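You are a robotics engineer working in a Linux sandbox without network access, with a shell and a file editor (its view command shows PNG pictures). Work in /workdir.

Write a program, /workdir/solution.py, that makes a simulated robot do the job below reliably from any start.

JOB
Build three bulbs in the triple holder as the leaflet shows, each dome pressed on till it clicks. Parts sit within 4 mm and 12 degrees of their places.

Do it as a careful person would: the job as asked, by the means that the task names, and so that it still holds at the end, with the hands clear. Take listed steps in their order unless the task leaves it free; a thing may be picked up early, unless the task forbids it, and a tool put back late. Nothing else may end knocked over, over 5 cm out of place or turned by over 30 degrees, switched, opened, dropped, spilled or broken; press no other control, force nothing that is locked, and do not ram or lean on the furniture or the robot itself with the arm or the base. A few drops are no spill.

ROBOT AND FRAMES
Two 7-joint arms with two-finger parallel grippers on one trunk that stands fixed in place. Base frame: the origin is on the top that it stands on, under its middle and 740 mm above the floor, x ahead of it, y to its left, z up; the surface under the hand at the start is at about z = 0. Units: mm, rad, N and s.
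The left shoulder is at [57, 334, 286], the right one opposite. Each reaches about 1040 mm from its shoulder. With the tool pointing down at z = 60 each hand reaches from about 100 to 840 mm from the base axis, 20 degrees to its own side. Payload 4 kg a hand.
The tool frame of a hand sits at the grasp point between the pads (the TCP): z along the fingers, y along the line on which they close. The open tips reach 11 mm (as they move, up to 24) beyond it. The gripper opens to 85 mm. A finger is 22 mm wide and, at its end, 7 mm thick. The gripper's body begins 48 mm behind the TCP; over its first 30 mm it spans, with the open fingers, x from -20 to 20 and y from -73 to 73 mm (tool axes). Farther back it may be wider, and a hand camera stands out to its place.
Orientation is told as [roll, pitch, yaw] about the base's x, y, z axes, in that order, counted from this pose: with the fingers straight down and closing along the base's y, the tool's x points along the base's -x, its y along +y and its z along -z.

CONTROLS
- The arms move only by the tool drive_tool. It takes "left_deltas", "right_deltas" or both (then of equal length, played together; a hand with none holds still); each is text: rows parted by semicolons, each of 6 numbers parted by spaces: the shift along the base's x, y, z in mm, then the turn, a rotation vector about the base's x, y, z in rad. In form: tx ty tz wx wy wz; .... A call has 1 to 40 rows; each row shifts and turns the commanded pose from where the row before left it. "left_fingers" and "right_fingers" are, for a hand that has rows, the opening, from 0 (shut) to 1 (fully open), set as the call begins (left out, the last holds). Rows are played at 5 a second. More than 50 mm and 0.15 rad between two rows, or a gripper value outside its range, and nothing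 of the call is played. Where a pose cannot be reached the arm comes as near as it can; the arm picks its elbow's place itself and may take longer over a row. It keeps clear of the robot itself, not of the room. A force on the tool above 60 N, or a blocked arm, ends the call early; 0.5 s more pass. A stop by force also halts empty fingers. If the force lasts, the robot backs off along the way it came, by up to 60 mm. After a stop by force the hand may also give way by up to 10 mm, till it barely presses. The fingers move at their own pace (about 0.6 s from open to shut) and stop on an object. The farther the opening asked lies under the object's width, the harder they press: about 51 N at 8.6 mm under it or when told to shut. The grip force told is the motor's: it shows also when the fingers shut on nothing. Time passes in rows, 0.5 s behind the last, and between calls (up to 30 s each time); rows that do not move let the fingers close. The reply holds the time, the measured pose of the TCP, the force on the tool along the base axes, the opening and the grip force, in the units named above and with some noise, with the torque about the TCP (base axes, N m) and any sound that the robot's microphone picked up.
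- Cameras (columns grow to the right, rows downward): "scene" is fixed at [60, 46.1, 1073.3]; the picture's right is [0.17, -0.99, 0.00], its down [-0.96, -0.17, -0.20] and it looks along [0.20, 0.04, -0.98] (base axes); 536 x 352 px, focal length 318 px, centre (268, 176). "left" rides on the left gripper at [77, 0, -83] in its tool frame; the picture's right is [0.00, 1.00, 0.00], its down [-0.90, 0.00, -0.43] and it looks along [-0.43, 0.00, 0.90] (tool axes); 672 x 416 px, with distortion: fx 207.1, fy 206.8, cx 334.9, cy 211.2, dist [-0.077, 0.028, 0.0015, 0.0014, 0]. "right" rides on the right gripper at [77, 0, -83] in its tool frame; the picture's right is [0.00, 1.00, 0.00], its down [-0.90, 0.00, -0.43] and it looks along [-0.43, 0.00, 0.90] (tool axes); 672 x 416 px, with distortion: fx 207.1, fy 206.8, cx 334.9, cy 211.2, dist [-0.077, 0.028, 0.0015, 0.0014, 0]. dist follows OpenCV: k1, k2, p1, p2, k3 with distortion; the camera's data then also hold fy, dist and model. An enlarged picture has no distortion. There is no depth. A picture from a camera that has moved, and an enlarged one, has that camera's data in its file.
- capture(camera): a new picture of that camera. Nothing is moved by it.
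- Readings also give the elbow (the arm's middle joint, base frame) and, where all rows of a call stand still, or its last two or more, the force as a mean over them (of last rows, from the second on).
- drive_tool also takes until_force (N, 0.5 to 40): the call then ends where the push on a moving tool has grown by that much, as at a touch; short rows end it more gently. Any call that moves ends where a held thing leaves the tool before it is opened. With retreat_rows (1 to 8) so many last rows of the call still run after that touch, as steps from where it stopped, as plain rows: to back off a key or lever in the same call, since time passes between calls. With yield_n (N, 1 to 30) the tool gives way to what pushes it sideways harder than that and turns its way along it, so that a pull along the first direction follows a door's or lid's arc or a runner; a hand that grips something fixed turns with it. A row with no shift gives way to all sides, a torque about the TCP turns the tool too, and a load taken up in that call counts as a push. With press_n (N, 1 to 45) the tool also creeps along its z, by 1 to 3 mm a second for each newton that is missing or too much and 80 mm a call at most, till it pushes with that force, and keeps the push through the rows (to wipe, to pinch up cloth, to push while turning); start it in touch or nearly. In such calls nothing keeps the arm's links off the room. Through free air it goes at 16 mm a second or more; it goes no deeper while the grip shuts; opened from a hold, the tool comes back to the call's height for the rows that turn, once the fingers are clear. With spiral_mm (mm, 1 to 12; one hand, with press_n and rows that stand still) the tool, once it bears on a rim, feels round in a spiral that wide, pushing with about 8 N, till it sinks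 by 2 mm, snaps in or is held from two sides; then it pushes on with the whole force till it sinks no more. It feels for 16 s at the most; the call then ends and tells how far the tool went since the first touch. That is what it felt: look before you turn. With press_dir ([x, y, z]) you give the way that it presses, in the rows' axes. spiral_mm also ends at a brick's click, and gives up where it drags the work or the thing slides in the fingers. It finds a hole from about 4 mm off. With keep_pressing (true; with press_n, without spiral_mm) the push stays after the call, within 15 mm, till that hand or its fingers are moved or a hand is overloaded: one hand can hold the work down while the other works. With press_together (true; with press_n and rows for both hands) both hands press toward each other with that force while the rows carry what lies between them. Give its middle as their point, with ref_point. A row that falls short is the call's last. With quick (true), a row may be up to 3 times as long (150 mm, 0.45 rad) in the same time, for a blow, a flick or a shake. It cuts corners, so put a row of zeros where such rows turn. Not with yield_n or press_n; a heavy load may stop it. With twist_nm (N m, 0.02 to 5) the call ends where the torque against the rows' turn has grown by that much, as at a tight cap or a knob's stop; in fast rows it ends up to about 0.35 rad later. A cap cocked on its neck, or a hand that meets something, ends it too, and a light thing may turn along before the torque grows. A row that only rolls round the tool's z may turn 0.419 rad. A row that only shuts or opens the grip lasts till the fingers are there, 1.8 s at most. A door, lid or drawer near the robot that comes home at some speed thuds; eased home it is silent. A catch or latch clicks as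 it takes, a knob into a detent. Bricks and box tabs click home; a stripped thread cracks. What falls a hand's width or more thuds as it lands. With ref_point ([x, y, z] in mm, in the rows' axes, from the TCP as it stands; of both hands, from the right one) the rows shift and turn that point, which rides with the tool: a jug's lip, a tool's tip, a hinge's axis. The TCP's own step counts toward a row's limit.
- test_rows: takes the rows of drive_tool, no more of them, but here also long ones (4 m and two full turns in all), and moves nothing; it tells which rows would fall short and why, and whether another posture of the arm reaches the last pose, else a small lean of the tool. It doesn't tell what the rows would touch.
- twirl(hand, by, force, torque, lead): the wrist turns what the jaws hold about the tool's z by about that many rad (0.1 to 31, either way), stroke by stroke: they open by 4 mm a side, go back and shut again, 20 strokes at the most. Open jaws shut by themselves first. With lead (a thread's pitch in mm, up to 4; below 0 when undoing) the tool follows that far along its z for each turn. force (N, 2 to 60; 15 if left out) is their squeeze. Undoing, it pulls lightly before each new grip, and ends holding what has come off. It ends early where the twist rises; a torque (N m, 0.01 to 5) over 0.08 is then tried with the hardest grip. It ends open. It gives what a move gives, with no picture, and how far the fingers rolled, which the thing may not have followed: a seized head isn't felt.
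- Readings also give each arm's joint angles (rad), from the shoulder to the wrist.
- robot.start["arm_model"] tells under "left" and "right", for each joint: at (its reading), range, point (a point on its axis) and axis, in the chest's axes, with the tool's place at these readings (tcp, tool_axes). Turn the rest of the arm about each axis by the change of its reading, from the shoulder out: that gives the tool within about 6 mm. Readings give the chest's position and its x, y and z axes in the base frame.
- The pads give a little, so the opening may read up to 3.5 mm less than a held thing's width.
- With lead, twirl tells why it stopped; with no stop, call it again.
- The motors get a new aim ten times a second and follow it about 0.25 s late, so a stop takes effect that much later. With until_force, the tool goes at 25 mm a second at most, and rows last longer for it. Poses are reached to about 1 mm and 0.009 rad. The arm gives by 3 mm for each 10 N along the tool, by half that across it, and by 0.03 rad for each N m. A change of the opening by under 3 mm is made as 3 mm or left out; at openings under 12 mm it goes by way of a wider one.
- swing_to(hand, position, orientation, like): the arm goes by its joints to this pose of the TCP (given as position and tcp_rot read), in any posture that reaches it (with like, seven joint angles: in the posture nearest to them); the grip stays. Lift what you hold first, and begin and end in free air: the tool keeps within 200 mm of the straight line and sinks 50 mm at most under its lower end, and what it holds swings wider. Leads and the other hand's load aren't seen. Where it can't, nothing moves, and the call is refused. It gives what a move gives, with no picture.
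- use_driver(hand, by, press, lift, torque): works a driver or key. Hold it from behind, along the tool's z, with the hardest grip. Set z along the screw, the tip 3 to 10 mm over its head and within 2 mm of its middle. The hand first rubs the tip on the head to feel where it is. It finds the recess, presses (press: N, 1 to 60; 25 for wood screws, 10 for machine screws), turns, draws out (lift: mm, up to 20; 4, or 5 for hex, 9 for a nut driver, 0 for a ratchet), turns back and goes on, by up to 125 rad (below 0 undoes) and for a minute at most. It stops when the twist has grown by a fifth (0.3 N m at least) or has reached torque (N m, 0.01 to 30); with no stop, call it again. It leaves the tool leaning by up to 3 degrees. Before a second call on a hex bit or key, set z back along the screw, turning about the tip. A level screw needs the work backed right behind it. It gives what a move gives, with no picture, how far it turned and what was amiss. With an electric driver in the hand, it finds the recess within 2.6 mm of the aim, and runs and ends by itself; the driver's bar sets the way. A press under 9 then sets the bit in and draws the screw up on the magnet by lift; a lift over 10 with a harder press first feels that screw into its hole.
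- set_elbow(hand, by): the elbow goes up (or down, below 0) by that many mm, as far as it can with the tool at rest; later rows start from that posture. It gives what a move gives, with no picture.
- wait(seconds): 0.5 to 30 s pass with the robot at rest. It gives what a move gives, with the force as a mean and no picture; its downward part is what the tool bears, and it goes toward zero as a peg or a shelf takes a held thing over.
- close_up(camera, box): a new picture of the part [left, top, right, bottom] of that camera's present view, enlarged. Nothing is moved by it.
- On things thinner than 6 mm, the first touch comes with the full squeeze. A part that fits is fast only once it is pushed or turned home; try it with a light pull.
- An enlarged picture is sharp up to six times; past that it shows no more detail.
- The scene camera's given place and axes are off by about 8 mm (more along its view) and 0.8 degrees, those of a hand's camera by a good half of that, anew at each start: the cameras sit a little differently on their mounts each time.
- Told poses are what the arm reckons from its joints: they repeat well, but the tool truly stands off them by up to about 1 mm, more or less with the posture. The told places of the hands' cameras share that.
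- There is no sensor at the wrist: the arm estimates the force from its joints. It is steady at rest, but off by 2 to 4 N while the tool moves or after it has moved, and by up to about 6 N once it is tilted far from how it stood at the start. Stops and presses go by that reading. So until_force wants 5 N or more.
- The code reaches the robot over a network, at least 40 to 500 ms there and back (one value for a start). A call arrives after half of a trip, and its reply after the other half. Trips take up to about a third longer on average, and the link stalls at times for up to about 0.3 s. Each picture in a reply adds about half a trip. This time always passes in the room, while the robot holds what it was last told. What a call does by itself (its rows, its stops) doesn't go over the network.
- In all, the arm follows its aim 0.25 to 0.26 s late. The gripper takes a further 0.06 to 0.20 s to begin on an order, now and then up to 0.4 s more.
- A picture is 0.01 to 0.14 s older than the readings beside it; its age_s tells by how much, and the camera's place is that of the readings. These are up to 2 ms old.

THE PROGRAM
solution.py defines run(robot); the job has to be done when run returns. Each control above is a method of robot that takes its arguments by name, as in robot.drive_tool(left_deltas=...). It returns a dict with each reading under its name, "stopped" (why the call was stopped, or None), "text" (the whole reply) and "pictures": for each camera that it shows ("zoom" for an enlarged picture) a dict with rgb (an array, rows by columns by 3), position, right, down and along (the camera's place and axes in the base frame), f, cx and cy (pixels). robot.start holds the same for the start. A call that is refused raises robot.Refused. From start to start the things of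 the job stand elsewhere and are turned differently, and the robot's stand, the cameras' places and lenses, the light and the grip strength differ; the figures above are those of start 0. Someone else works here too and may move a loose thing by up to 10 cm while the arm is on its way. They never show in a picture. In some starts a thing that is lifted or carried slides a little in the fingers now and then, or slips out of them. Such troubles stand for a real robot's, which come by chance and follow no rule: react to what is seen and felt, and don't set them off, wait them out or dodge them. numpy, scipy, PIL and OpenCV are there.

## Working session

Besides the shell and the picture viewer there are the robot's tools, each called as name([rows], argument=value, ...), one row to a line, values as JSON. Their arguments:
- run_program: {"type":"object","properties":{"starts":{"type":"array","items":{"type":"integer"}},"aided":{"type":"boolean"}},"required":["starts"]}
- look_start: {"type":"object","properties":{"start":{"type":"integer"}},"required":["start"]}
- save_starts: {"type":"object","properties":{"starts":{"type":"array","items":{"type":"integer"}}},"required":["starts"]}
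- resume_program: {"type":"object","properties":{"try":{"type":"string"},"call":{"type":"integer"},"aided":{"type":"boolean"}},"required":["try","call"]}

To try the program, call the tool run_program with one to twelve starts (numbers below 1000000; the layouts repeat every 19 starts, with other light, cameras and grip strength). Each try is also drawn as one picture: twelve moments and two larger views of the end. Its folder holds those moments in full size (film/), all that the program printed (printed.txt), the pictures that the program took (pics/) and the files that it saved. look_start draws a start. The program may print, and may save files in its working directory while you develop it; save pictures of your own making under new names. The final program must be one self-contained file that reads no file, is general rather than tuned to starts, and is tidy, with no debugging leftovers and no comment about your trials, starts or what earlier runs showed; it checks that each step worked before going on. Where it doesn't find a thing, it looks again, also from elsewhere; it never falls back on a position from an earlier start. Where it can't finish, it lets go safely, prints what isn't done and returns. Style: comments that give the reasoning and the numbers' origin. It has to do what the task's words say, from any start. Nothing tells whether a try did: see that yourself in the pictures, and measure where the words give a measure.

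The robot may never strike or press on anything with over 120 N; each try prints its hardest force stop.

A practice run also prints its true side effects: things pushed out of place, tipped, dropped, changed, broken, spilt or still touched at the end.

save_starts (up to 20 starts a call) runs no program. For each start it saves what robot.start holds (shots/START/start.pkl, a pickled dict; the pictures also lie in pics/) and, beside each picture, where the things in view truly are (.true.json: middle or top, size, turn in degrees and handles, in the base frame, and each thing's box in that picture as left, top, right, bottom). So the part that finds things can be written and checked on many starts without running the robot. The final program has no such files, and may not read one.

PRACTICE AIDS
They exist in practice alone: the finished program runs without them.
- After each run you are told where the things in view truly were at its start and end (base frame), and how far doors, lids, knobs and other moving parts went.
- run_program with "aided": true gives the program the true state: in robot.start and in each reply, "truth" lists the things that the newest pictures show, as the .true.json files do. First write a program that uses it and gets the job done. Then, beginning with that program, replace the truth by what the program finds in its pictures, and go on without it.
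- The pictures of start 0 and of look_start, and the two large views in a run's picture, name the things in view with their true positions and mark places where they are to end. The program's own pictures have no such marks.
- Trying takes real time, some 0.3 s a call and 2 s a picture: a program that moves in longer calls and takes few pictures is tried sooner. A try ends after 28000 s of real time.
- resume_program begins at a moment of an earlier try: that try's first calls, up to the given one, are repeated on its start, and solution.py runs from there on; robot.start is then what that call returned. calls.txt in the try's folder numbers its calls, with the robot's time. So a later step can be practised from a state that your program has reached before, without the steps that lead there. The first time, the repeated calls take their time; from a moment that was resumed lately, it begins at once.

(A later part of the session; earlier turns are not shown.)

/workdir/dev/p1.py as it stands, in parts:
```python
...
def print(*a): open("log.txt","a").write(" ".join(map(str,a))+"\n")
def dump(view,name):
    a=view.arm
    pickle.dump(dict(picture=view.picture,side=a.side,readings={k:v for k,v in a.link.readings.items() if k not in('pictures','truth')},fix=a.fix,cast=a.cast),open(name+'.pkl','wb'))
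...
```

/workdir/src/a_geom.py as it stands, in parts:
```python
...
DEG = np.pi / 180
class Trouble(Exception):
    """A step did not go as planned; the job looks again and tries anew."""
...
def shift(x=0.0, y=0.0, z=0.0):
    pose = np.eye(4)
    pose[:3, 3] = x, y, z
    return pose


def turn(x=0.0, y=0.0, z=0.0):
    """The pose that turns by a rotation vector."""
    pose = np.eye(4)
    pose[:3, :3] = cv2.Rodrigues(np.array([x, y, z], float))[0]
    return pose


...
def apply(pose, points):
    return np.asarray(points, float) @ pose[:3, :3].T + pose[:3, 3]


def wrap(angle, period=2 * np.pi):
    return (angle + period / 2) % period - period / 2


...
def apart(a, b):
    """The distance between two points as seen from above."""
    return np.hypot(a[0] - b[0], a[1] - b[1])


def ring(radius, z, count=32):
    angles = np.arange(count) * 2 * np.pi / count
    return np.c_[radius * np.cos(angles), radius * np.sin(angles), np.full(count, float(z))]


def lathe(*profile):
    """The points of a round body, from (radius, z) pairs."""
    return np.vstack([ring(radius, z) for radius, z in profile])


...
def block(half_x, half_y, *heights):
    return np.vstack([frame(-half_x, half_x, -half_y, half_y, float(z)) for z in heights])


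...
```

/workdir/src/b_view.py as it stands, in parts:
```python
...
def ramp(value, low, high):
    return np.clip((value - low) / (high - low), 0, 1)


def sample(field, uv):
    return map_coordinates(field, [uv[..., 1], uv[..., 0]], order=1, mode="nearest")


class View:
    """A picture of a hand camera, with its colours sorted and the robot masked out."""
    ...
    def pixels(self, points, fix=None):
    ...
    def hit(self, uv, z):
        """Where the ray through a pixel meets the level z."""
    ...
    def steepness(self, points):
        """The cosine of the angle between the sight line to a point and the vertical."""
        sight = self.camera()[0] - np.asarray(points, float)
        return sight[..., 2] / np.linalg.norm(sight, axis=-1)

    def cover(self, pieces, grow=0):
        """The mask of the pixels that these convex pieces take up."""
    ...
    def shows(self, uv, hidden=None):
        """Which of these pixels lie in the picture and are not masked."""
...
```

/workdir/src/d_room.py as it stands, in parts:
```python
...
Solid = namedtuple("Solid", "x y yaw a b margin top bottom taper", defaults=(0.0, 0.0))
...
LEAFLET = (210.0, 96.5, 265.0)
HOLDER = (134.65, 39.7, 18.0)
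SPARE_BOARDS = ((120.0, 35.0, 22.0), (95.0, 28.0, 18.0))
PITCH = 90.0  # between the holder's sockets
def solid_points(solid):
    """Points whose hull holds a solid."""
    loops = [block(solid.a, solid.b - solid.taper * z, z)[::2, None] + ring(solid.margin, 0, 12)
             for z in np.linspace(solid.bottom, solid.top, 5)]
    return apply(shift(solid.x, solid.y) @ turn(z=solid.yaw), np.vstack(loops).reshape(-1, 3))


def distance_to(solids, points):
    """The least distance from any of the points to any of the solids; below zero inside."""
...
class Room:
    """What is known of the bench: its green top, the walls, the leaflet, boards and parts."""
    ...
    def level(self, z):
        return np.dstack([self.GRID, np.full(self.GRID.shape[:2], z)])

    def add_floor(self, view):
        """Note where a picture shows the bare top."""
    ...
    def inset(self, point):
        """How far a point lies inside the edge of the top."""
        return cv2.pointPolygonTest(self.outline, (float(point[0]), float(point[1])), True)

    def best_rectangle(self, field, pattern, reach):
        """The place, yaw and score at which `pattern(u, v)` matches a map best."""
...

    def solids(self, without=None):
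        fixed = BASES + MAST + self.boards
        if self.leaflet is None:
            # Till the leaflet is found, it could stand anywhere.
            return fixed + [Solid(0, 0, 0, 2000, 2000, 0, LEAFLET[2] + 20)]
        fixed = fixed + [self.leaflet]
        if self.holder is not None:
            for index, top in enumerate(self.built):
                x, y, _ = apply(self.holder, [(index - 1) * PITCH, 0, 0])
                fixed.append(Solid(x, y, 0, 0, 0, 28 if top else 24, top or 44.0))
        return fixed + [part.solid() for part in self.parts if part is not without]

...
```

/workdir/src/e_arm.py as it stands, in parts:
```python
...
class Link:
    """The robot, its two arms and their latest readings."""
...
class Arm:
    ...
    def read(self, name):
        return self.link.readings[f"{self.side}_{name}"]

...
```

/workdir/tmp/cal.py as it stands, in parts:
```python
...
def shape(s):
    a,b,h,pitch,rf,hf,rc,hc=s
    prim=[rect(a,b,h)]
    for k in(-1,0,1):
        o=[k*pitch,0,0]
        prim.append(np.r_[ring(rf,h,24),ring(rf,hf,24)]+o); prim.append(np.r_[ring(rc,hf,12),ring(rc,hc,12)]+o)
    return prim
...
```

```bash
cd /workdir
cat > src/c_fit.py <<'E'
# ---------------------------------------------------------------------------------------------
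# Fitting outlines to pictures
# ---------------------------------------------------------------------------------------------

# The outline of a convex set of points. Crossing it outward, the view's `field` falls (sign 1)
# or rises (-1); without a field any step in colour will do. It does not show behind the pieces
# in `behind`, nor outside the piece `within`.
Edge = namedtuple("Edge", "points field sign behind within", defaults=(None, 1, (), None))


def hull_of(uv):
    """Indices of the convex hull, in the order that puts its outside on the right."""
    return cv2.convexHull(uv.astype(np.float32), returnPoints=False)[:, 0]


def depth_inside(piece_uv, uv):
    """How many pixels each of `uv` lies inside the hull of `piece_uv`."""
    corners = piece_uv[hull_of(piece_uv)]
    sides = np.roll(corners, -1, 0) - corners
    inward = np.c_[-sides[:, 1], sides[:, 0]] / np.maximum(np.hypot(*sides.T), 1e-9)[:, None]
    return (uv @ inward.T - (corners * inward).sum(1)).min(1)


def trace(edge, project, count=64):
    """Points evenly spread over the part of an outline that the thing itself does not hide,
    with their outward normals in the picture."""
    uv = project(edge.points)
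    loop = hull_of(uv)
    loop = np.r_[loop, loop[0]]
    sides = np.diff(uv[loop], axis=0)
    lengths = np.maximum(np.hypot(*sides.T), 1e-9)
    ends = np.cumsum(lengths)
    along = (np.arange(count) + 0.5) / count * ends[-1]
    side = np.searchsorted(ends, along)
    rest = ((ends[side] - along) / lengths[side])[:, None]
    points = edge.points[loop[side]] * rest + edge.points[loop[side + 1]] * (1 - rest)
    normals = np.c_[sides[side, 1], -sides[side, 0]] / lengths[side, None]
    keep = np.ones(count, bool)
    for piece in edge.behind:
        keep &= depth_inside(project(piece), project(points)) < -1.5
    if edge.within is not None:
        keep &= depth_inside(project(edge.within), project(points)) > 2
    return points[keep], normals[keep]


def find_steps(view, edge, uv, normals, reach):
    """Search along the normals for the edge: how far out it lies, and whether it was found."""
    offsets = np.arange(-reach - 2, reach + 2.1, 0.5)
    places = uv[:, None] + offsets[:, None] * normals[:, None]

    def slope(field, blur):
        return 2 * gaussian_filter1d(sample(field, places), 2 * blur, axis=1, order=1, mode="nearest")

    # The step in colour tells just where an edge is; the field tells whether it is the right one.
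    strength = np.sqrt(sum(slope(view.rgb[..., channel], 0.8) ** 2 for channel in range(3)))
    if edge.field:
        strength *= ramp(-edge.sign * slope(getattr(view, edge.field), 1.5), 0.02, 0.15)
    best = strength[:, 4:-4].argmax(1) + 4
    before, peak, after = (strength[np.arange(len(uv)), best + step] for step in (-1, 0, 1))
    between = 0.25 * (before - after) / np.minimum(before - 2 * peak + after, -1e-6)
    return offsets[best] + between.clip(-0.5, 0.5), (peak > 2.5) & (peak >= before) & (peak >= after)


def fit(views, edges, place, start, spread, reaches, hidden=None):
    """Fit parameters so that the edges lie on those in the pictures.

    `place(x)` gives the thing's pose and the camera's fix (None to leave it); `spread` tells how
    far each parameter may be from its start. The search narrows through `reaches` (mm).
    Returns the parameters and the share of the outline in view that was found.
    """
    start, spread = np.array(start, float), np.array(spread, float)
    x, share = start.copy(), 0.0

    def projector(view, x):
        pose, fix = place(x)
        return lambda points: view.pixels(apply(pose, points), fix)

    for reach in reaches:
        marks, in_view = [], 0
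        for view in views:
            project = projector(view, x)
            for edge in edges:
                points, normals = trace(edge, project)
                shown = view.shows(project(points), hidden(view) if hidden else None)
                if shown.sum() < 3:
                    continue
                points, normals, uv = points[shown], normals[shown], project(points[shown])
                scale = view.scale(apply(place(x)[0], points.mean(0)))
                offsets, found = find_steps(view, edge, uv, normals, max(reach * scale, 1.5))
                marks.append((view, points[found], normals[found],
                              (uv + offsets[:, None] * normals)[found], scale))
                in_view += len(points)
        if sum(len(mark[1]) for mark in marks) < 8:
            return x, 0.0

        def misses(x):
            """In pixels."""
            return np.concatenate([((projector(view, x)(points) - found) * normals).sum(1)
                                   for view, points, normals, found, _ in marks])

        scales = np.concatenate([np.full(len(mark[1]), mark[4]) for mark in marks])
        # An edge is good to 0.4 pixels and the shapes to 0.15 mm; neighbouring marks share
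        # their error, so four count as one.
        noise = np.hypot(0.4, 0.15 * scales)
        tolerance = np.maximum(2 * noise, reach * scales / 2)
        for _ in range(4):
            miss = misses(x)
            slopes = np.stack([(misses(x + step) - miss) / 1e-4 for step in np.eye(len(x)) * 1e-4], 1)
            weights = 1 / (1 + (miss / tolerance) ** 2) ** 2 / (4 * noise ** 2)
            x = x - np.linalg.solve((slopes.T * weights) @ slopes + np.diag(spread ** -2),
                                    (slopes.T * weights) @ miss + (x - start) / spread ** 2)
        share = (np.abs(misses(x)) < 3 * noise).sum() / in_view
    return x, share


def contrast(view, edge, pose, shifts, hidden):
    """For each shift in the picture, how well an outline parts its field from the rest."""
    def project(points):
        return view.pixels(apply(pose, points))

    points, normals = trace(edge, project, 40)
    uv = project(points) + shifts[:, None]
    step = normals * max(1.2, 1.1 * view.scale(pose[:3, 3]))
    field, shown = getattr(view, edge.field), view.shows(uv, hidden)
    # An outline that is mostly hidden proves little.
    return (((sample(field, uv - step) - sample(field, uv + step)) * shown).sum(1)
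            / np.maximum(shown.sum(1), 28))


# ---------------------------------------------------------------------------------------------
# The parts
# ---------------------------------------------------------------------------------------------

# Shapes as measured on the parts, each from the middle of its foot when upright. A housing's
# pins and its pocket's long side lie along its x, and so does a driver's long side.
HOUSING_SHELL = lathe((12, 18), (27, 58), (27, 64), (23.5, 70.5))
HOUSING_BODY = np.vstack([lathe((11, 0), (19, 38)), HOUSING_SHELL])
BORE = ring(18.4, 66)
POCKET = [Edge(block(8.75, 5.77, 39.5), within=BORE), Edge(block(12.3, 9.6, 44.6), within=BORE)]
DRIVER_BLOCK = block(6.9, 4.5, 24.6, 38)
DRIVER_FOOT = block(6.5, 4.8, 0, 7)
PLATE_DISC = lathe((21, 0), (21, 2))
PLATE_POST = lathe((6, 2), (6, 16))
DOME_SHELL = lathe((27, 0), *((27 * np.cos(a), 10 + 22 * np.sin(a)) for a in np.arange(0, 90, 12) * DEG))

# `edge` is the outline by which a part is found and `belly` the height of that outline's middle;
# `rests` are the turns in which it can lie on the top, upright first.
Kind = namedtuple("Kind", "name body edge belly rests")
HOUSING = Kind("housing", HOUSING_BODY, Edge(HOUSING_SHELL, "white"), 58,
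               (turn(), turn(y=74 * DEG), turn(y=np.pi)))
DRIVER = Kind("driver", block(8, 5, 0, 13, 26, 38), Edge(DRIVER_BLOCK, "yellow"), 31,
              (turn(), turn(x=np.pi / 2), turn(y=np.pi / 2)))
PLATE = Kind("diode plate", np.vstack([PLATE_DISC, PLATE_POST]),
             Edge(PLATE_DISC, "white", behind=[lathe((5, 3), (5, 15))]), 1,
             (turn(), turn(y=137 * DEG), turn(y=np.pi)))
DOME = Kind("dome", DOME_SHELL, Edge(DOME_SHELL, "white"), 11, (turn(), turn(y=np.pi)))
KINDS = (HOUSING, DRIVER, PLATE, DOME)


class Part:
    """A loose part, where it was last seen."""

    def __init__(self, kind, pose, score=1.0, trust=0.0):
        self.kind, self.pose = kind, pose
        self.score = score    # how well it matched the picture
        self.trust = trust    # the same, weighed by how good the view was
        self.failures = 0

    @property
    def middle(self):
        return apply(self.pose, [0, 0, self.kind.belly])

    @property
    def points(self):
        return apply(self.pose, self.kind.body)

    @property
    def upright(self):
        return self.pose[2, 2] > 0.97

    def solid(self):
        top = self.points[:, 2].max()
        if abs(self.pose[2, 2]) > 0.97:
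            radius = np.hypot(self.kind.body[:, 0], self.kind.body[:, 1]).max()
            return Solid(*self.pose[:2, 3], 0, 0, 0, radius, top)
        (x, y), (length, width), angle = cv2.minAreaRect(self.points[:, :2].astype(np.float32))
        return Solid(x, y, angle * DEG, length / 2, width / 2, 0, top)

    def gone_from(self, view):
        """Whether a picture shows the bare top where the part should be."""
        uv = view.pixels(self.middle + np.vstack([ring(2, 0, 4), ring(6, 0, 6)]))
        return (view.steepness(self.middle) > 0.5 and view.shows(uv).all()
                and sample(view.green, uv).min() > 0.7)


def refine(view, kind, pose, hidden, reaches=(4, 2, 1)):
    """The pose of a part on the top, fitted in place and yaw, and the share of its outline found."""
    middle = shift(*apply(pose, [0, 0, kind.belly]))

    def place(x):
        return shift(x[0], x[1]) @ middle @ turn(z=x[2]) @ np.linalg.inv(middle) @ pose, None

    round_about = kind is not DRIVER and abs(pose[2, 2]) > 0.99
    x, share = fit([view], [kind.edge], place, [0, 0, 0], [6, 6, 1e-6 if round_about else 0.3],
                   reaches, lambda _: hidden)
    return place(x)[0], share


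def inner_match(view, kind, pose):
    """From 0 to 1, how well what lies inside an outline suits that part lying that way."""
    def look(field, points):
        return sample(field, view.pixels(apply(pose, points)))

    if kind is DRIVER:
        # The red foot shows unless the yellow block is in front of it.
        foot = view.pixels(apply(pose, DRIVER_FOOT * [0.6, 0.6, 1]))
        open_ = depth_inside(view.pixels(apply(pose, DRIVER_BLOCK)), foot) < -1
        return 0.5 + 0.5 * ramp(sample(view.red, foot[open_]).mean(), 0.05, 0.4) if open_.mean() > 0.6 else 0.85
    bright = np.percentile(look(view.light, kind.edge.points * [0.8, 0.8, 1]), 80)
    if kind is PLATE:
        leds = ramp(np.percentile(look(view.yellow + view.wood, ring(15.5, 2, 48)), 80), 0.02, 0.2)
        if pose[2, 2] < 0:
            return 0.85 * (1 - leds) * ramp(look(view.light, ring(8, 0)).min() / bright, 0.4, 0.7)
        return max(leds, ramp(look(view.light, lathe((5, 10), (5, 15))).min() / bright, 0.75, 0.5))
    if kind is DOME:
        plain = ramp(np.percentile(look(view.light, lathe((4, 16), (12, 16))), 10) / bright, 0.45, 0.7)
        return plain * (1.0 if pose[2, 2] > 0 else 0.85)
    if pose[2, 2] < 0:
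        return 0.85 * ramp(np.percentile(look(view.white * view.light, ring(8, 0)), 30) / bright, 0.8, 0.5)
    if pose[2, 2] < 0.9:
        return 0.9
    return ramp(np.percentile(look(view.light, lathe((6, 68), (14, 68))), 20) / bright, 0.85, 0.65)


def identify(view, room, seed, kinds, hidden):
    """The part, of these kinds and however it lies, that best explains the picture at a pixel."""
    steps = np.arange(-3, 4)
    grid = np.stack(np.meshgrid(steps, steps), -1).reshape(-1, 2)
    best = None
    for kind in kinds:
        for rest in kind.rests:
            round_about = kind is not DRIVER and abs(rest[2, 2]) > 0.99
            belly = apply(rest, [0, 0, kind.belly])
            height = belly[2] - apply(rest, kind.body)[:, 2].min()
            height += room.ground(view.hit(seed, height))

            def posed(uv, yaw):
                return shift(*view.hit(uv, height)) @ turn(z=yaw) @ shift(*-belly) @ rest

            shifts = grid * view.scale(view.hit(seed, height)) * (0.8 if kind is DRIVER else 2.0)
            guesses = []
            for yaw in [0.0] if round_about else np.arange(0, 360, 20) * DEG:
                scores = contrast(view, kind.edge, posed(seed, yaw), shifts, hidden)
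                pose = posed(seed + shifts[scores.argmax()], yaw)
                guesses.append((scores.max() * (inner_match(view, kind, pose) if kind is DRIVER else 1), pose))
            score, pose = max(guesses, key=lambda guess: guess[0])
            if score < (0.12 if best is None else 0.4 * best.score):
                continue
            pose, _ = refine(view, kind, pose, hidden, (3, 1.5))
            score = contrast(view, kind.edge, pose, np.zeros((1, 2)), hidden)[0] * inner_match(view, kind, pose)
            if best is None or score > best.score:
                best = Part(kind, pose, score)
    return best


def seeds(view, hidden):
    """Pixels that may be the middle of a part, with the kinds that it could be."""
    yellow = ((view.yellow > 0.5) & ~hidden).astype(np.uint8)
    white = ((view.white > 0.5) & ~hidden).astype(np.uint8)
    # A post, a bore and the diodes are holes in the white.
    contours, _ = cv2.findContours(white, cv2.RETR_EXTERNAL, cv2.CHAIN_APPROX_SIMPLE)
    cv2.drawContours(white, contours, -1, 1, -1)
    radius = cv2.distanceTransform(white, cv2.DIST_L2, 5)
    for _ in range(40):
        v, u = np.unravel_index(radius.argmax(), radius.shape)
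        size = float(radius[v, u])
        if size < 2.5:
            break
        cv2.circle(radius, (int(u), int(v)), int(1.4 * size) + 1, 0, -1)
        if 8 < size / view.scale(view.hit((u, v), 20)) < 45:
            yield np.array([u, v], float), (HOUSING, PLATE, DOME)
    # A grey strip parts a driver's yellow in two; closing by 6 mm joins it again.
    width = int(6 * view.scale(view.hit(np.array(yellow.shape[::-1]) / 2, 30))) | 1
    yellow = cv2.morphologyEx(yellow * (1 - white), cv2.MORPH_CLOSE, np.ones((max(width, 3),) * 2))
    _, _, stats, middles = cv2.connectedComponentsWithStats(yellow)
    for area, middle in zip(stats[1:, cv2.CC_STAT_AREA], middles[1:]):
        if area > 3 and 20 < area / view.scale(view.hit(middle, 30)) ** 2 < 900:
            yield middle, (DRIVER,)


def scan(view, room):
    """All the loose parts that a picture shows."""
    hidden = view.robot | view.cover(room.fixture_pieces(), grow=2)
    found = []
    for seed, kinds in seeds(view, hidden):
        place = view.hit(seed, 20)
        if view.steepness(place) < 0.55 or room.inset(place) < -30:
            continue
        part = identify(view, room, seed, kinds, hidden)
        if part and part.score > 0.3 and room.inset(part.middle) > 0:
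            part.trust = part.score * view.steepness(part.middle) ** 2 * np.sqrt(view.scale(part.middle))
            found.append(part)
    return found


E
python3 - <<'E'
import re
s=open('src/d_room.py').read()
s=s.replace('''    def solids(self, without=None):''','''    def find_leaflet(self):
        """The leaflet stands where the top was never seen, with the top showing before it."""
        on_top = cv2.fillConvexPoly(np.zeros(self.green.shape, np.uint8), np.round(
            (self.outline[:, 0] - self.GRID[0, 0]) / self.CELL)[:, ::-1].astype(np.int32), 1)
        width, depth, height = LEAFLET

        def pattern(u, v):
            front = v + depth
            under = (abs(u) < width) & (front > 0) & (front < 50)
            behind = (abs(u) < width - 40) & (front > 50) & (v < depth)
            before = (abs(u) < width + 30) & (front > -30) & (front < 50) & ~under
            return (under / under.sum() + behind / behind.sum() - before / before.sum()) / 3

        score, x, y, yaw = self.best_rectangle(on_top * (1 - 2.0 * self.green), pattern, 270)
        if score < 0.7:
            raise Trouble("the leaflet was not found")
        self.leaflet = Solid(x, y, yaw, width, depth, 5, height + 5, 0, depth / (height + 5))

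    def find_boards(self, views):
        """Find the holder and the two spare boards on a map of where the pictures show wood."""
        points = self.level(HOLDER[2] + 1)
        wood, weight = np.zeros(self.green.shape), np.full(self.green.shape, 1e-3)
        for view in views:
            uv = view.pixels(points)
            hidden = view.robot | view.cover([solid_points(self.leaflet)], grow=2) | (view.white > 0.7)
            share = view.shows(uv, hidden) * view.steepness(points).clip(0) ** 6
            wood += share * sample(view.wood * ramp(view.ruddy, 0.7, 1.4), uv)
            weight += share
        wood /= weight
        self.boards = []
        for size in (HOLDER,) + SPARE_BOARDS:
            def pattern(u, v):
                board = (abs(u) < size[0]) & (abs(v) < size[1])
                around = (abs(u) < size[0] + 16) & (abs(v) < size[1] + 16) & ~board
                if size is not HOLDER:
                    return board / board.sum() - around / around.sum()
                sockets = board & (np.hypot(wrap(u, PITCH), v) < 22)
                board &= ~sockets
                return board / board.sum() - around / around.sum() - 0.7 * sockets / sockets.sum()

            score, x, y, yaw = self.best_rectangle(wood, pattern, 165)
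            if score > 0.35:
                self.boards.append(Solid(x, y, yaw, size[0], size[1], 2, size[2]))
                local = apply(turn(z=-yaw), points - [x, y, 0])
                wood[(abs(local[..., 0]) < size[0] + 10) & (abs(local[..., 1]) < size[1] + 10)] = 0
                if size is HOLDER:
                    self.holder = shift(x, y) @ turn(z=yaw)
            elif size is HOLDER:
                raise Trouble("the holder was not found")

    def ground(self, point):
        """The height of what a thing at this place rests on."""
        probe = np.array([[point[0], point[1], 0.0]])
        return max([board.top for board in self.boards if distance_to([board], probe) < -4], default=0.0)

    def socket_solids(self):
        places = [apply(self.holder, [(index - 1) * PITCH, 0, 0]) for index in range(3)]
        # An empty socket is 44 high on a flange of radius 24; a bulb has a radius of 27.
        return [Solid(x, y, 0, 0, 0, 28 if top else 24, top or 44.0)
                for (x, y, _), top in zip(places, self.built)]

    def fixture_pieces(self):
        """Convex pieces over what could be taken for a loose part and is none."""
        bulbs = [solid for solid, top in zip(self.socket_solids(), self.built) if top]
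        return [solid_points(solid) for solid in [self.leaflet] + bulbs]

    def note_parts(self, views):
        """Bring the list of loose parts up to date with these pictures."""
        found = [part for view in views for part in scan(view, self)]
        parts = sorted(found + self.parts, key=lambda part: -part.trust)
        self.parts = []
        for part in parts:
            # Two sightings nearer than this are of one part: the better one counts.
            twin = any(apart(part.middle, other.middle) < (16 if part.kind is other.kind is DRIVER else 30)
                       for other in self.parts)
            if not twin and not any(part.gone_from(view) for view in views):
                self.parts.append(part)

    def solids(self, without=None):''')
s=s.replace('''        fixed = fixed + [self.leaflet]
        if self.holder is not None:
            for index, top in enumerate(self.built):
                x, y, _ = apply(self.holder, [(index - 1) * PITCH, 0, 0])
                fixed.append(Solid(x, y, 0, 0, 0, 28 if top else 24, top or 44.0))
''','''        fixed = fixed + [self.leaflet] + (self.socket_solids() if self.holder is not None else [])
''')
open('src/d_room.py','w').write(s)
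E
cat > tmp/off.py <<'E'
import glob,pickle,json,types,time,sys,os
src=''.join(open(f).read() for f in sorted(glob.glob('/workdir/src/[a-z]_*.py')))
exec(compile(src,'/workdir/tmp/all.py','exec')); open('/workdir/tmp/all.py','w').write(src)
np.set_printoptions(precision=2,suppress=True,linewidth=170)
EXTRA={0:[('lamp driver',185,-191,170)],1:[('diode plate',131,-651,0)],5:[('lamp driver',111,-398,-18)],8:[('lamp driver',86,-419,-176)],15:[('lamp driver',122,-441,7),('housing board',205,159,-63)],17:[('diode plate',126,-470,0)]}
def truth(s):
    s%=19; th={}
    for c in('scene','left','right'):
        for t in json.load(open(f'/workdir/shots/{s}/pics/000_{c}.true.json'))['things']: th[(t['name'],*t['centre'][:2])]=t['yaw']
    return [(*k,v) for k,v in th.items()]+EXTRA.get(s,[])
NAME={'housing':'bulb housing','driver':'lamp driver','diode plate':'diode plate','dome':'bulb dome'}
def rundir(s): return glob.glob(f'/workdir/runs/01[234]_start{s}')[0]
def load(f,room=None,fix=None):
    d=pickle.load(open(f,'rb'))
    rd=dict(d['readings']); rd['pictures']={'left':d['picture'],'right':d['picture']}
    link=Link(types.SimpleNamespace(start=rd),room or Room()); arm=[a for a in link.arms if a.side==d['side']][0]
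    arm.cast=d['cast']; arm.fix=d['fix'] if fix is None else fix
    v=View(d['picture'],arm); v.d=d; return v
def overlay(v,sets,sc=1,col=(255,0,255),im=None):
    if im is None: im=cv2.resize(v.picture['rgb'],None,fx=sc,fy=sc,interpolation=cv2.INTER_CUBIC)[...,::-1].copy()
    for P in sets:
        P=P[v.depth(P)>5]
        if len(P)<3: continue
        uv=v.pixels(P); uv=uv[hull_of(uv)]
        cv2.polylines(im,[np.round(((uv+.5)*sc-.5)*16).astype(np.int32)],True,col,1,cv2.LINE_AA,4)
    return im
def survey(s):
    room=Room(); R=rundir(s)
    V=[load(f,room) for f in sorted(glob.glob(R+'/start_*.pkl'))+sorted(glob.glob(R+'/sv*.pkl'))]
    for v in V: room.add_floor(v)
    return room,V
E
cat > tmp/t1.py <<'E'
exec(open('/workdir/tmp/off.py').read())
for s in map(int,sys.argv[1:]) if len(sys.argv)>1 else range(19):
    t0=time.time(); room,V=survey(s); T=truth(s); t1=time.time()
    try:
        room.find_leaflet(); room.find_boards(V)
    except Trouble as e: print(s,e); continue
    t2=time.time()
    L=[t for t in T if t[0]=='leaflet'][0]; l=room.leaflet
    out=f'{s} leaf d=({l.x-L[1]:.0f},{l.y-L[2]:.0f},{np.degrees(l.yaw)-L[3]:.0f}) boards '+' '.join(f'({b.x:.0f},{b.y:.0f},{np.degrees(wrap(b.yaw,np.pi)):.0f})' for b in room.boards)
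    room.note_parts(V); t3=time.time()
    errs=[];left=[t for t in T if t[0] in NAME.values()];lo=1
    for p in room.parts:
        t=min(left,key=lambda t:apart(t[1:],p.pose[:2,3])) if left else None
        if t is None or apart(t[1:],p.pose[:2,3])>25 or t[0]!=NAME[p.kind.name] or not p.upright: out+=f'\n    BAD {p.kind.name} {p.middle} z{p.pose[2,2]:.2f} s{p.score:.2f} t{p.trust:.2f} near {t}'
        else: left.remove(t); errs.append(apart(t[1:],p.pose[:2,3])); lo=min(lo,p.score)
    print(out,'| maxerr %.1f minscore %.2f'%(max(errs),lo),'missing',left,'t %.0f %.0f %.0f'%(t1-t0,t2-t1,t3-t2),flush=True)
    pickle.dump((room.outline,tuple(room.leaflet),[tuple(b) for b in room.boards],room.holder,room.green),open(f'/workdir/tmp/room{s}.pkl','wb'))
E
python3 tmp/t1.py
```

```text
0 leaf d=(11,-7,1) boards (296,-76,89) (260,216,89) (248,-348,-88)
    BAD diode plate [ 370.98 -245.7    15.  ] z-1.00 s0.62 t0.50 near ('diode plate', 367.0, -245.0, -12.0)
    BAD diode plate [ 433.58 -234.81   15.  ] z-1.00 s0.59 t0.43 near ('diode plate', 438.0, -236.0, 152.0)
    BAD housing [546.75 146.91  26.56] z0.28 s0.56 t0.24 near ('diode plate', 438.0, -236.0, 152.0)
    BAD diode plate [300.86 -75.32  19.  ] z1.00 s0.32 t0.22 near ('lamp driver', 185, -191, 170)
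    BAD diode plate [ -86.36 -401.5    15.06] z-0.73 s0.33 t0.13 near ('lamp driver', 185, -191, 170) | maxerr 8.8 minscore 0.35 missing [('diode plate', 367.0, -245.0, -12.0), ('diode plate', 438.0, -236.0, 152.0), ('lamp driver', 185, -191, 170)] t 1 3 6
1 leaf d=(5,-5,-0) boards (300,-224,-89) (264,72,89) (252,-496,-88)
    BAD diode plate [ 391.75 -340.32   15.  ] z-1.00 s0.65 t0.49 near ('diode plate', 395.0, -336.0, 154.0)
    BAD diode plate [ 302.59 -132.87   33.06] z-0.73 s0.35 t0.23 near ('diode plate', 395.0, -336.0, 154.0)
    BAD driver [ 330.38 -529.54   31.  ] z1.00 s0.55 t0.18 near ('lamp driver', 345.0, -398.0, 173.0)
    BAD diode plate [ 295.8  -309.42   19.  ] z1.00 s0.35 t0.18 near ('lamp driver', 345.0, -398.0, 173.0)
    BAD driver [ 503.42 -502.53    8.  ] z0.00 s0.37 t0.16 near ('lamp driver', 501.0, -496.0, -33.0)
    BAD driver [ 348.98 -401.03    8.  ] z0.00 s0.33 t0.15 near ('lamp driver', 345.0, -398.0, 173.0)
    BAD diode plate [-79.61 -57.02  15.06] z-0.73 s0.36 t0.08 near ('lamp driver', 345.0, -398.0, 173.0) | maxerr 11.5 minscore 0.36 missing [('lamp driver', 501.0, -496.0, -33.0), ('lamp driver', 345.0, -398.0, 173.0), ('diode plate', 395.0, -336.0, 154.0)] t 1 3 5
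2 leaf d=(19,0,0) boards (300,-172,-89) (256,120,-89) (252,-452,-88)
    BAD diode plate [ 287.71 -268.38   19.  ] z1.00 s0.44 t0.37 near ('lamp driver', 212.0, -200.0, -28.0)
    BAD diode plate [ 294.48 -165.97   19.  ] z1.00 s0.45 t0.29 near ('lamp driver', 212.0, -200.0, -28.0)
    BAD diode plate [292.28 -73.78  19.  ] z1.00 s0.40 t0.25 near ('lamp driver', 212.0, -200.0, -28.0)
    BAD diode plate [-93.05 -51.58  15.06] z-0.73 s0.34 t0.08 near None | maxerr 10.9 minscore 0.36 missing [] t 0 3 7
3 leaf d=(2,-2,0) boards (252,-224,89) (208,72,-89) (200,-504,88)
    BAD diode plate [ 245.33 -221.54   19.  ] z1.00 s0.51 t0.39 near ('lamp driver', 175.0, -168.0, 163.0)
    BAD diode plate [ 285.13 -553.97   15.  ] z-1.00 s0.52 t0.38 near ('diode plate', 289.0, -551.0, -122.0)
    BAD diode plate [ 244.51 -127.24   19.  ] z1.00 s0.37 t0.27 near ('lamp driver', 175.0, -168.0, 163.0)
    BAD diode plate [-127.88  134.09   15.06] z-0.73 s0.33 t0.07 near ('diode plate', 289.0, -551.0, -122.0) | maxerr 9.7 minscore 0.35 missing [('diode plate', 289.0, -551.0, -122.0)] t 0 3 5
4 leaf d=(2,3,1) boards (300,-172,89) (260,124,89) (252,-452,88)
    BAD diode plate [295.89 -81.62  19.  ] z1.00 s0.45 t0.36 near ('bulb housing', 196.0, -120.0, -46.0)
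    BAD diode plate [ 296.47 -173.6    19.  ] z1.00 s0.37 t0.29 near ('lamp driver', 168.0, -272.0, 132.0)
    BAD diode plate [ 293.88 -259.12   19.  ] z1.00 s0.40 t0.19 near ('lamp driver', 168.0, -272.0, 132.0)
    BAD driver [ 157.54 -279.56    5.  ] z0.00 s0.38 t0.10 near ('lamp driver', 168.0, -272.0, 132.0) | maxerr 14.2 minscore 0.39 missing [('lamp driver', 168.0, -272.0, 132.0)] t 0 3 6
5 leaf d=(1,-7,0) boards (300,-80,89) (256,216,89) (244,-352,88)
    BAD diode plate [ 399.68 -110.99   15.  ] z-1.00 s0.61 t0.48 near ('diode plate', 399.0, -116.0, 102.0)
    BAD diode plate [ 300.68 -158.31   19.  ] z1.00 s0.47 t0.41 near ('diode plate', 399.0, -116.0, 102.0)
    BAD diode plate [ 108.42 -221.09   15.  ] z-1.00 s0.62 t0.40 near ('diode plate', 108.0, -216.0, -58.0)
    BAD dome [ 451.81 -202.62   20.88] z-1.00 s0.50 t0.38 near ('bulb dome', 456.0, -195.0, 84.0)
    BAD diode plate [298.66 -62.97  19.  ] z1.00 s0.41 t0.33 near ('diode plate', 399.0, -116.0, 102.0)
    BAD diode plate [ -96.74 -365.57   15.06] z-0.73 s0.36 t0.13 near ('diode plate', 108.0, -216.0, -58.0) | maxerr 9.5 minscore 0.31 missing [('diode plate', 399.0, -116.0, 102.0), ('diode plate', 108.0, -216.0, -58.0), ('bulb dome', 456.0, -195.0, 84.0)] t 0 3 6
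6 leaf d=(8,5,-1) boards (300,-76,88) (264,276,86) (244,-352,88)
    BAD dome [376.64 181.91  20.88] z-1.00 s0.63 t0.42 near ('bulb dome', 374.0, 183.0, 17.0)
    BAD diode plate [-93.38 196.44  15.06] z-0.73 s0.38 t0.08 near ('bulb dome', 374.0, 183.0, 17.0) | maxerr 15.2 minscore 0.36 missing [('bulb dome', 374.0, 183.0, 17.0)] t 0 3 6
7 leaf d=(13,-5,-1) boards (300,-128,88) (264,168,-89) (248,-396,-88)
    BAD dome [390.04 395.83  20.88] z-1.00 s0.65 t0.49 near ('bulb dome', 388.0, 391.0, -104.0)
    BAD diode plate [ 156.6  -209.57   15.  ] z-1.00 s0.63 t0.44 near ('diode plate', 161.0, -212.0, -27.0)
    BAD dome [177.81  98.17  20.88] z-1.00 s0.57 t0.43 near ('bulb dome', 171.0, 101.0, -132.0)
    BAD dome [351.55  66.97  20.88] z-1.00 s0.51 t0.35 near ('bulb dome', 346.0, 65.0, -176.0)
    BAD diode plate [ 305.23 -124.44   19.  ] z1.00 s0.44 t0.34 near ('lamp driver', 390.0, -178.0, 48.0)
    BAD diode plate [305.73 -33.98  19.  ] z1.00 s0.38 t0.28 near ('bulb dome', 346.0, 65.0, -176.0)
    BAD diode plate [-83.99 -52.91  15.06] z-0.73 s0.38 t0.09 near ('lamp driver', 155.0, -92.0, -45.0)
    BAD diode plate [-92.13 143.49  15.06] z-0.73 s0.33 t0.07 near ('bulb dome', 171.0, 101.0, -132.0)
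    BAD diode plate [-93.05 186.97  15.06] z-0.73 s0.31 t0.07 near ('bulb dome', 171.0, 101.0, -132.0) | maxerr 13.6 minscore 0.31 missing [('diode plate', 161.0, -212.0, -27.0), ('lamp driver', 155.0, -92.0, -45.0), ('lamp driver', 311.0, -426.0, -110.0), ('bulb dome', 388.0, 391.0, -104.0), ('bulb dome', 171.0, 101.0, -132.0), ('bulb dome', 346.0, 65.0, -176.0)] t 0 3 7
8 leaf d=(7,0,1) boards (304,-176,-89) (224,60,67) (252,-456,88)
    BAD dome [ 427.57 -213.79   20.88] z-1.00 s0.66 t0.49 near ('bulb dome', 422.0, -214.0, -139.0)
    BAD diode plate [295.59 -77.79  19.  ] z1.00 s0.50 t0.31 near ('lamp driver', 353.0, -249.0, 119.0)
    BAD diode plate [ 299.9  -171.38   19.  ] z1.00 s0.47 t0.31 near ('lamp driver', 353.0, -249.0, 119.0)
    BAD driver [ 343.1  -256.65   23.  ] z0.00 s0.43 t0.27 near ('lamp driver', 353.0, -249.0, 119.0)
    BAD diode plate [ -91.89 -445.84   15.06] z-0.73 s0.31 t0.13 near ('lamp driver', 86, -419, -176) | maxerr 8.9 minscore 0.47 missing [('lamp driver', 353.0, -249.0, 119.0), ('bulb dome', 422.0, -214.0, -139.0), ('lamp driver', 86, -419, -176)] t 0 3 5
9 leaf d=(-4,10,1) boards (336,-128,-44) (104,56,-45) (492,-352,-46)
    BAD diode plate [ 333.48 -131.39   19.  ] z1.00 s0.46 t0.31 near ('lamp driver', 320.0, -354.0, 143.0)
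    BAD housing [254.03 -80.53  76.  ] z1.00 s0.63 t0.28 near ('lamp driver', 320.0, -354.0, 143.0)
    BAD diode plate [ 401.82 -192.28   19.  ] z1.00 s0.36 t0.27 near ('lamp driver', 572.0, -134.0, -77.0) | maxerr 9.6 minscore 0.33 missing [('lamp driver', 320.0, -354.0, 143.0)] t 0 3 6
10 leaf d=(9,-2,0) boards (300,-76,-89) (260,220,-89) (252,-352,88)
    BAD diode plate [286.01 -71.87  19.  ] z1.00 s0.53 t0.43 near ('diode plate', 202.0, -134.0, -142.0)
    BAD diode plate [286.27  26.07  19.  ] z1.00 s0.49 t0.38 near ('lamp driver', 375.0, -295.0, 60.0)
    BAD diode plate [ 296.93 -157.77   19.  ] z1.00 s0.47 t0.30 near ('lamp driver', 375.0, -295.0, 60.0) | maxerr 8.1 minscore 0.45 missing [('lamp driver', 208.0, -485.0, -18.0)] t 0 3 6
11 leaf d=(5,-1,1) boards (300,24,-89) (260,320,-89) (252,-248,-88)
    BAD diode plate [ 420.56 -228.59   15.  ] z-1.00 s0.61 t0.44 near ('diode plate', 416.0, -230.0, -16.0)
    BAD diode plate [ 234.98 -101.89   15.  ] z-1.00 s0.50 t0.38 near ('diode plate', 233.0, -109.0, 174.0)
    BAD diode plate [292.63 117.32  19.  ] z1.00 s0.47 t0.30 near ('bulb housing', 96.0, 108.0, 42.0)
    BAD dome [247.24 519.43  20.88] z-1.00 s0.39 t0.27 near ('bulb dome', 245.0, 524.0, 157.0)
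    BAD diode plate [299.14 -60.06  19.  ] z1.00 s0.32 t0.21 near ('diode plate', 233.0, -109.0, 174.0)
    BAD diode plate [-91.8  215.3   15.06] z-0.73 s0.33 t0.07 near ('lamp driver', 90.0, -139.0, -95.0) | maxerr 7.3 minscore 0.32 missing [('diode plate', 233.0, -109.0, 174.0), ('lamp driver', 90.0, -139.0, -95.0), ('diode plate', 416.0, -230.0, -16.0), ('bulb dome', 245.0, 524.0, 157.0)] t 0 3 6
12 leaf d=(1,2,0) boards (300,-176,89) (272,140,-68) (248,-448,88)
    BAD diode plate [ 432.56 -374.74   15.  ] z-1.00 s0.71 t0.56 near ('diode plate', 431.0, -377.0, -2.0)
    BAD diode plate [293.92 -75.93  19.  ] z1.00 s0.45 t0.28 near ('lamp driver', 220.0, -286.0, 141.0)
    BAD diode plate [ 292.06 -257.33   19.  ] z1.00 s0.35 t0.17 near ('diode plate', 431.0, -377.0, -2.0) | maxerr 10.7 minscore 0.35 missing [('diode plate', 431.0, -377.0, -2.0), ('lamp driver', 454.0, -469.0, 142.0)] t 0 3 6
13 leaf d=(3,4,0) boards (300,-172,-89) (260,124,89) (248,-448,-88)
    BAD diode plate [ 292.37 -170.39   19.  ] z1.00 s0.43 t0.27 near ('lamp driver', 377.0, -226.0, -164.0)
    BAD diode plate [289.94 -79.7   19.  ] z1.00 s0.40 t0.25 near ('lamp driver', 377.0, -226.0, -164.0)
    BAD driver [ 372.6  -234.71    8.  ] z0.00 s0.32 t0.13 near ('lamp driver', 377.0, -226.0, -164.0)
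    BAD diode plate [-86.48 -49.23  15.06] z-0.73 s0.35 t0.08 near ('lamp driver', 377.0, -226.0, -164.0) | maxerr 13.1 minscore 0.50 missing [('lamp driver', 377.0, -226.0, -164.0), ('lamp driver', 377.0, -285.0, 157.0)] t 0 3 6
14 leaf d=(4,-2,-1) boards (300,-180,-89) (260,116,89) (248,-452,88)
    BAD dome [373.27 171.68  20.88] z-1.00 s0.61 t0.42 near ('bulb dome', 377.0, 178.0, 46.0)
    BAD diode plate [ 291.32 -178.64   19.  ] z1.00 s0.39 t0.25 near ('lamp driver', 188.0, -351.0, -140.0)
    BAD diode plate [291.64 -90.18  19.  ] z1.00 s0.35 t0.22 near ('lamp driver', 188.0, -351.0, -140.0)
    BAD diode plate [-84.89 130.75  15.06] z-0.73 s0.38 t0.09 near ('bulb dome', 377.0, 178.0, 46.0)
    BAD diode plate [-84.7  166.61  15.06] z-0.73 s0.32 t0.07 near ('bulb dome', 377.0, 178.0, 46.0) | maxerr 10.1 minscore 0.42 missing [('lamp driver', 188.0, -351.0, -140.0), ('bulb dome', 377.0, 178.0, 46.0)] t 1 3 6
15 leaf d=(-2,1,1) boards (252,-176,89) (208,160,-62) (200,-452,-88)
    BAD diode plate [248.79 -84.98  19.  ] z1.00 s0.41 t0.31 near ('lamp driver', 147.0, -269.0, -168.0)
    BAD diode plate [ 237.62 -175.02   19.  ] z1.00 s0.34 t0.19 near ('lamp driver', 61.0, -256.0, 34.0)
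    BAD diode plate [-136.78  -39.24   15.06] z-0.73 s0.35 t0.07 near ('lamp driver', 61.0, -256.0, 34.0) | maxerr 5.5 minscore 0.35 missing [('lamp driver', 61.0, -256.0, 34.0)] t 0 3 6
16 leaf d=(3,-1,0) boards (252,-228,89) (212,68,89) (196,-500,88)
    BAD diode plate [ 262.29 -551.7    15.  ] z-1.00 s0.58 t0.43 near ('diode plate', 270.0, -552.0, -164.0)
    BAD dome [376.37  62.53  20.88] z-1.00 s0.53 t0.38 near ('bulb dome', 383.0, 59.0, 153.0)
    BAD dome [283.43 286.93  20.88] z-1.00 s0.56 t0.35 near ('bulb dome', 282.0, 292.0, 146.0)
    BAD diode plate [ 252.59 -131.     19.  ] z1.00 s0.33 t0.22 near ('lamp driver', 350.0, -331.0, 41.0) | maxerr 7.6 minscore 0.34 missing [('lamp driver', 89.0, -603.0, 39.0), ('diode plate', 270.0, -552.0, -164.0), ('lamp driver', 272.0, -453.0, 44.0), ('bulb dome', 383.0, 59.0, 153.0), ('bulb dome', 282.0, 292.0, 146.0)] t 0 3 5
17 leaf d=(3,-14,0) boards (248,-128,-89) (204,164,89) (204,-396,-88)
    BAD diode plate [ 131.72 -473.07   15.  ] z-1.00 s0.54 t0.35 near ('diode plate', 126, -470, 0) | maxerr 12.6 minscore 0.36 missing [('lamp driver', 322.0, -222.0, -77.0), ('diode plate', 126, -470, 0)] t 0 3 6
18 leaf d=(2,-3,0) boards (252,-128,89) (212,168,89) (200,-400,88)
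    BAD diode plate [248.16 -33.06  19.  ] z1.00 s0.50 t0.41 near ('bulb dome', 87.0, -73.0, -151.0)
    BAD diode plate [  96.64 -152.55   15.  ] z-1.00 s0.57 t0.40 near ('diode plate', 94.0, -153.0, -90.0) | maxerr 8.0 minscore 0.33 missing [('diode plate', 94.0, -153.0, -90.0)] t 0 3 6
```

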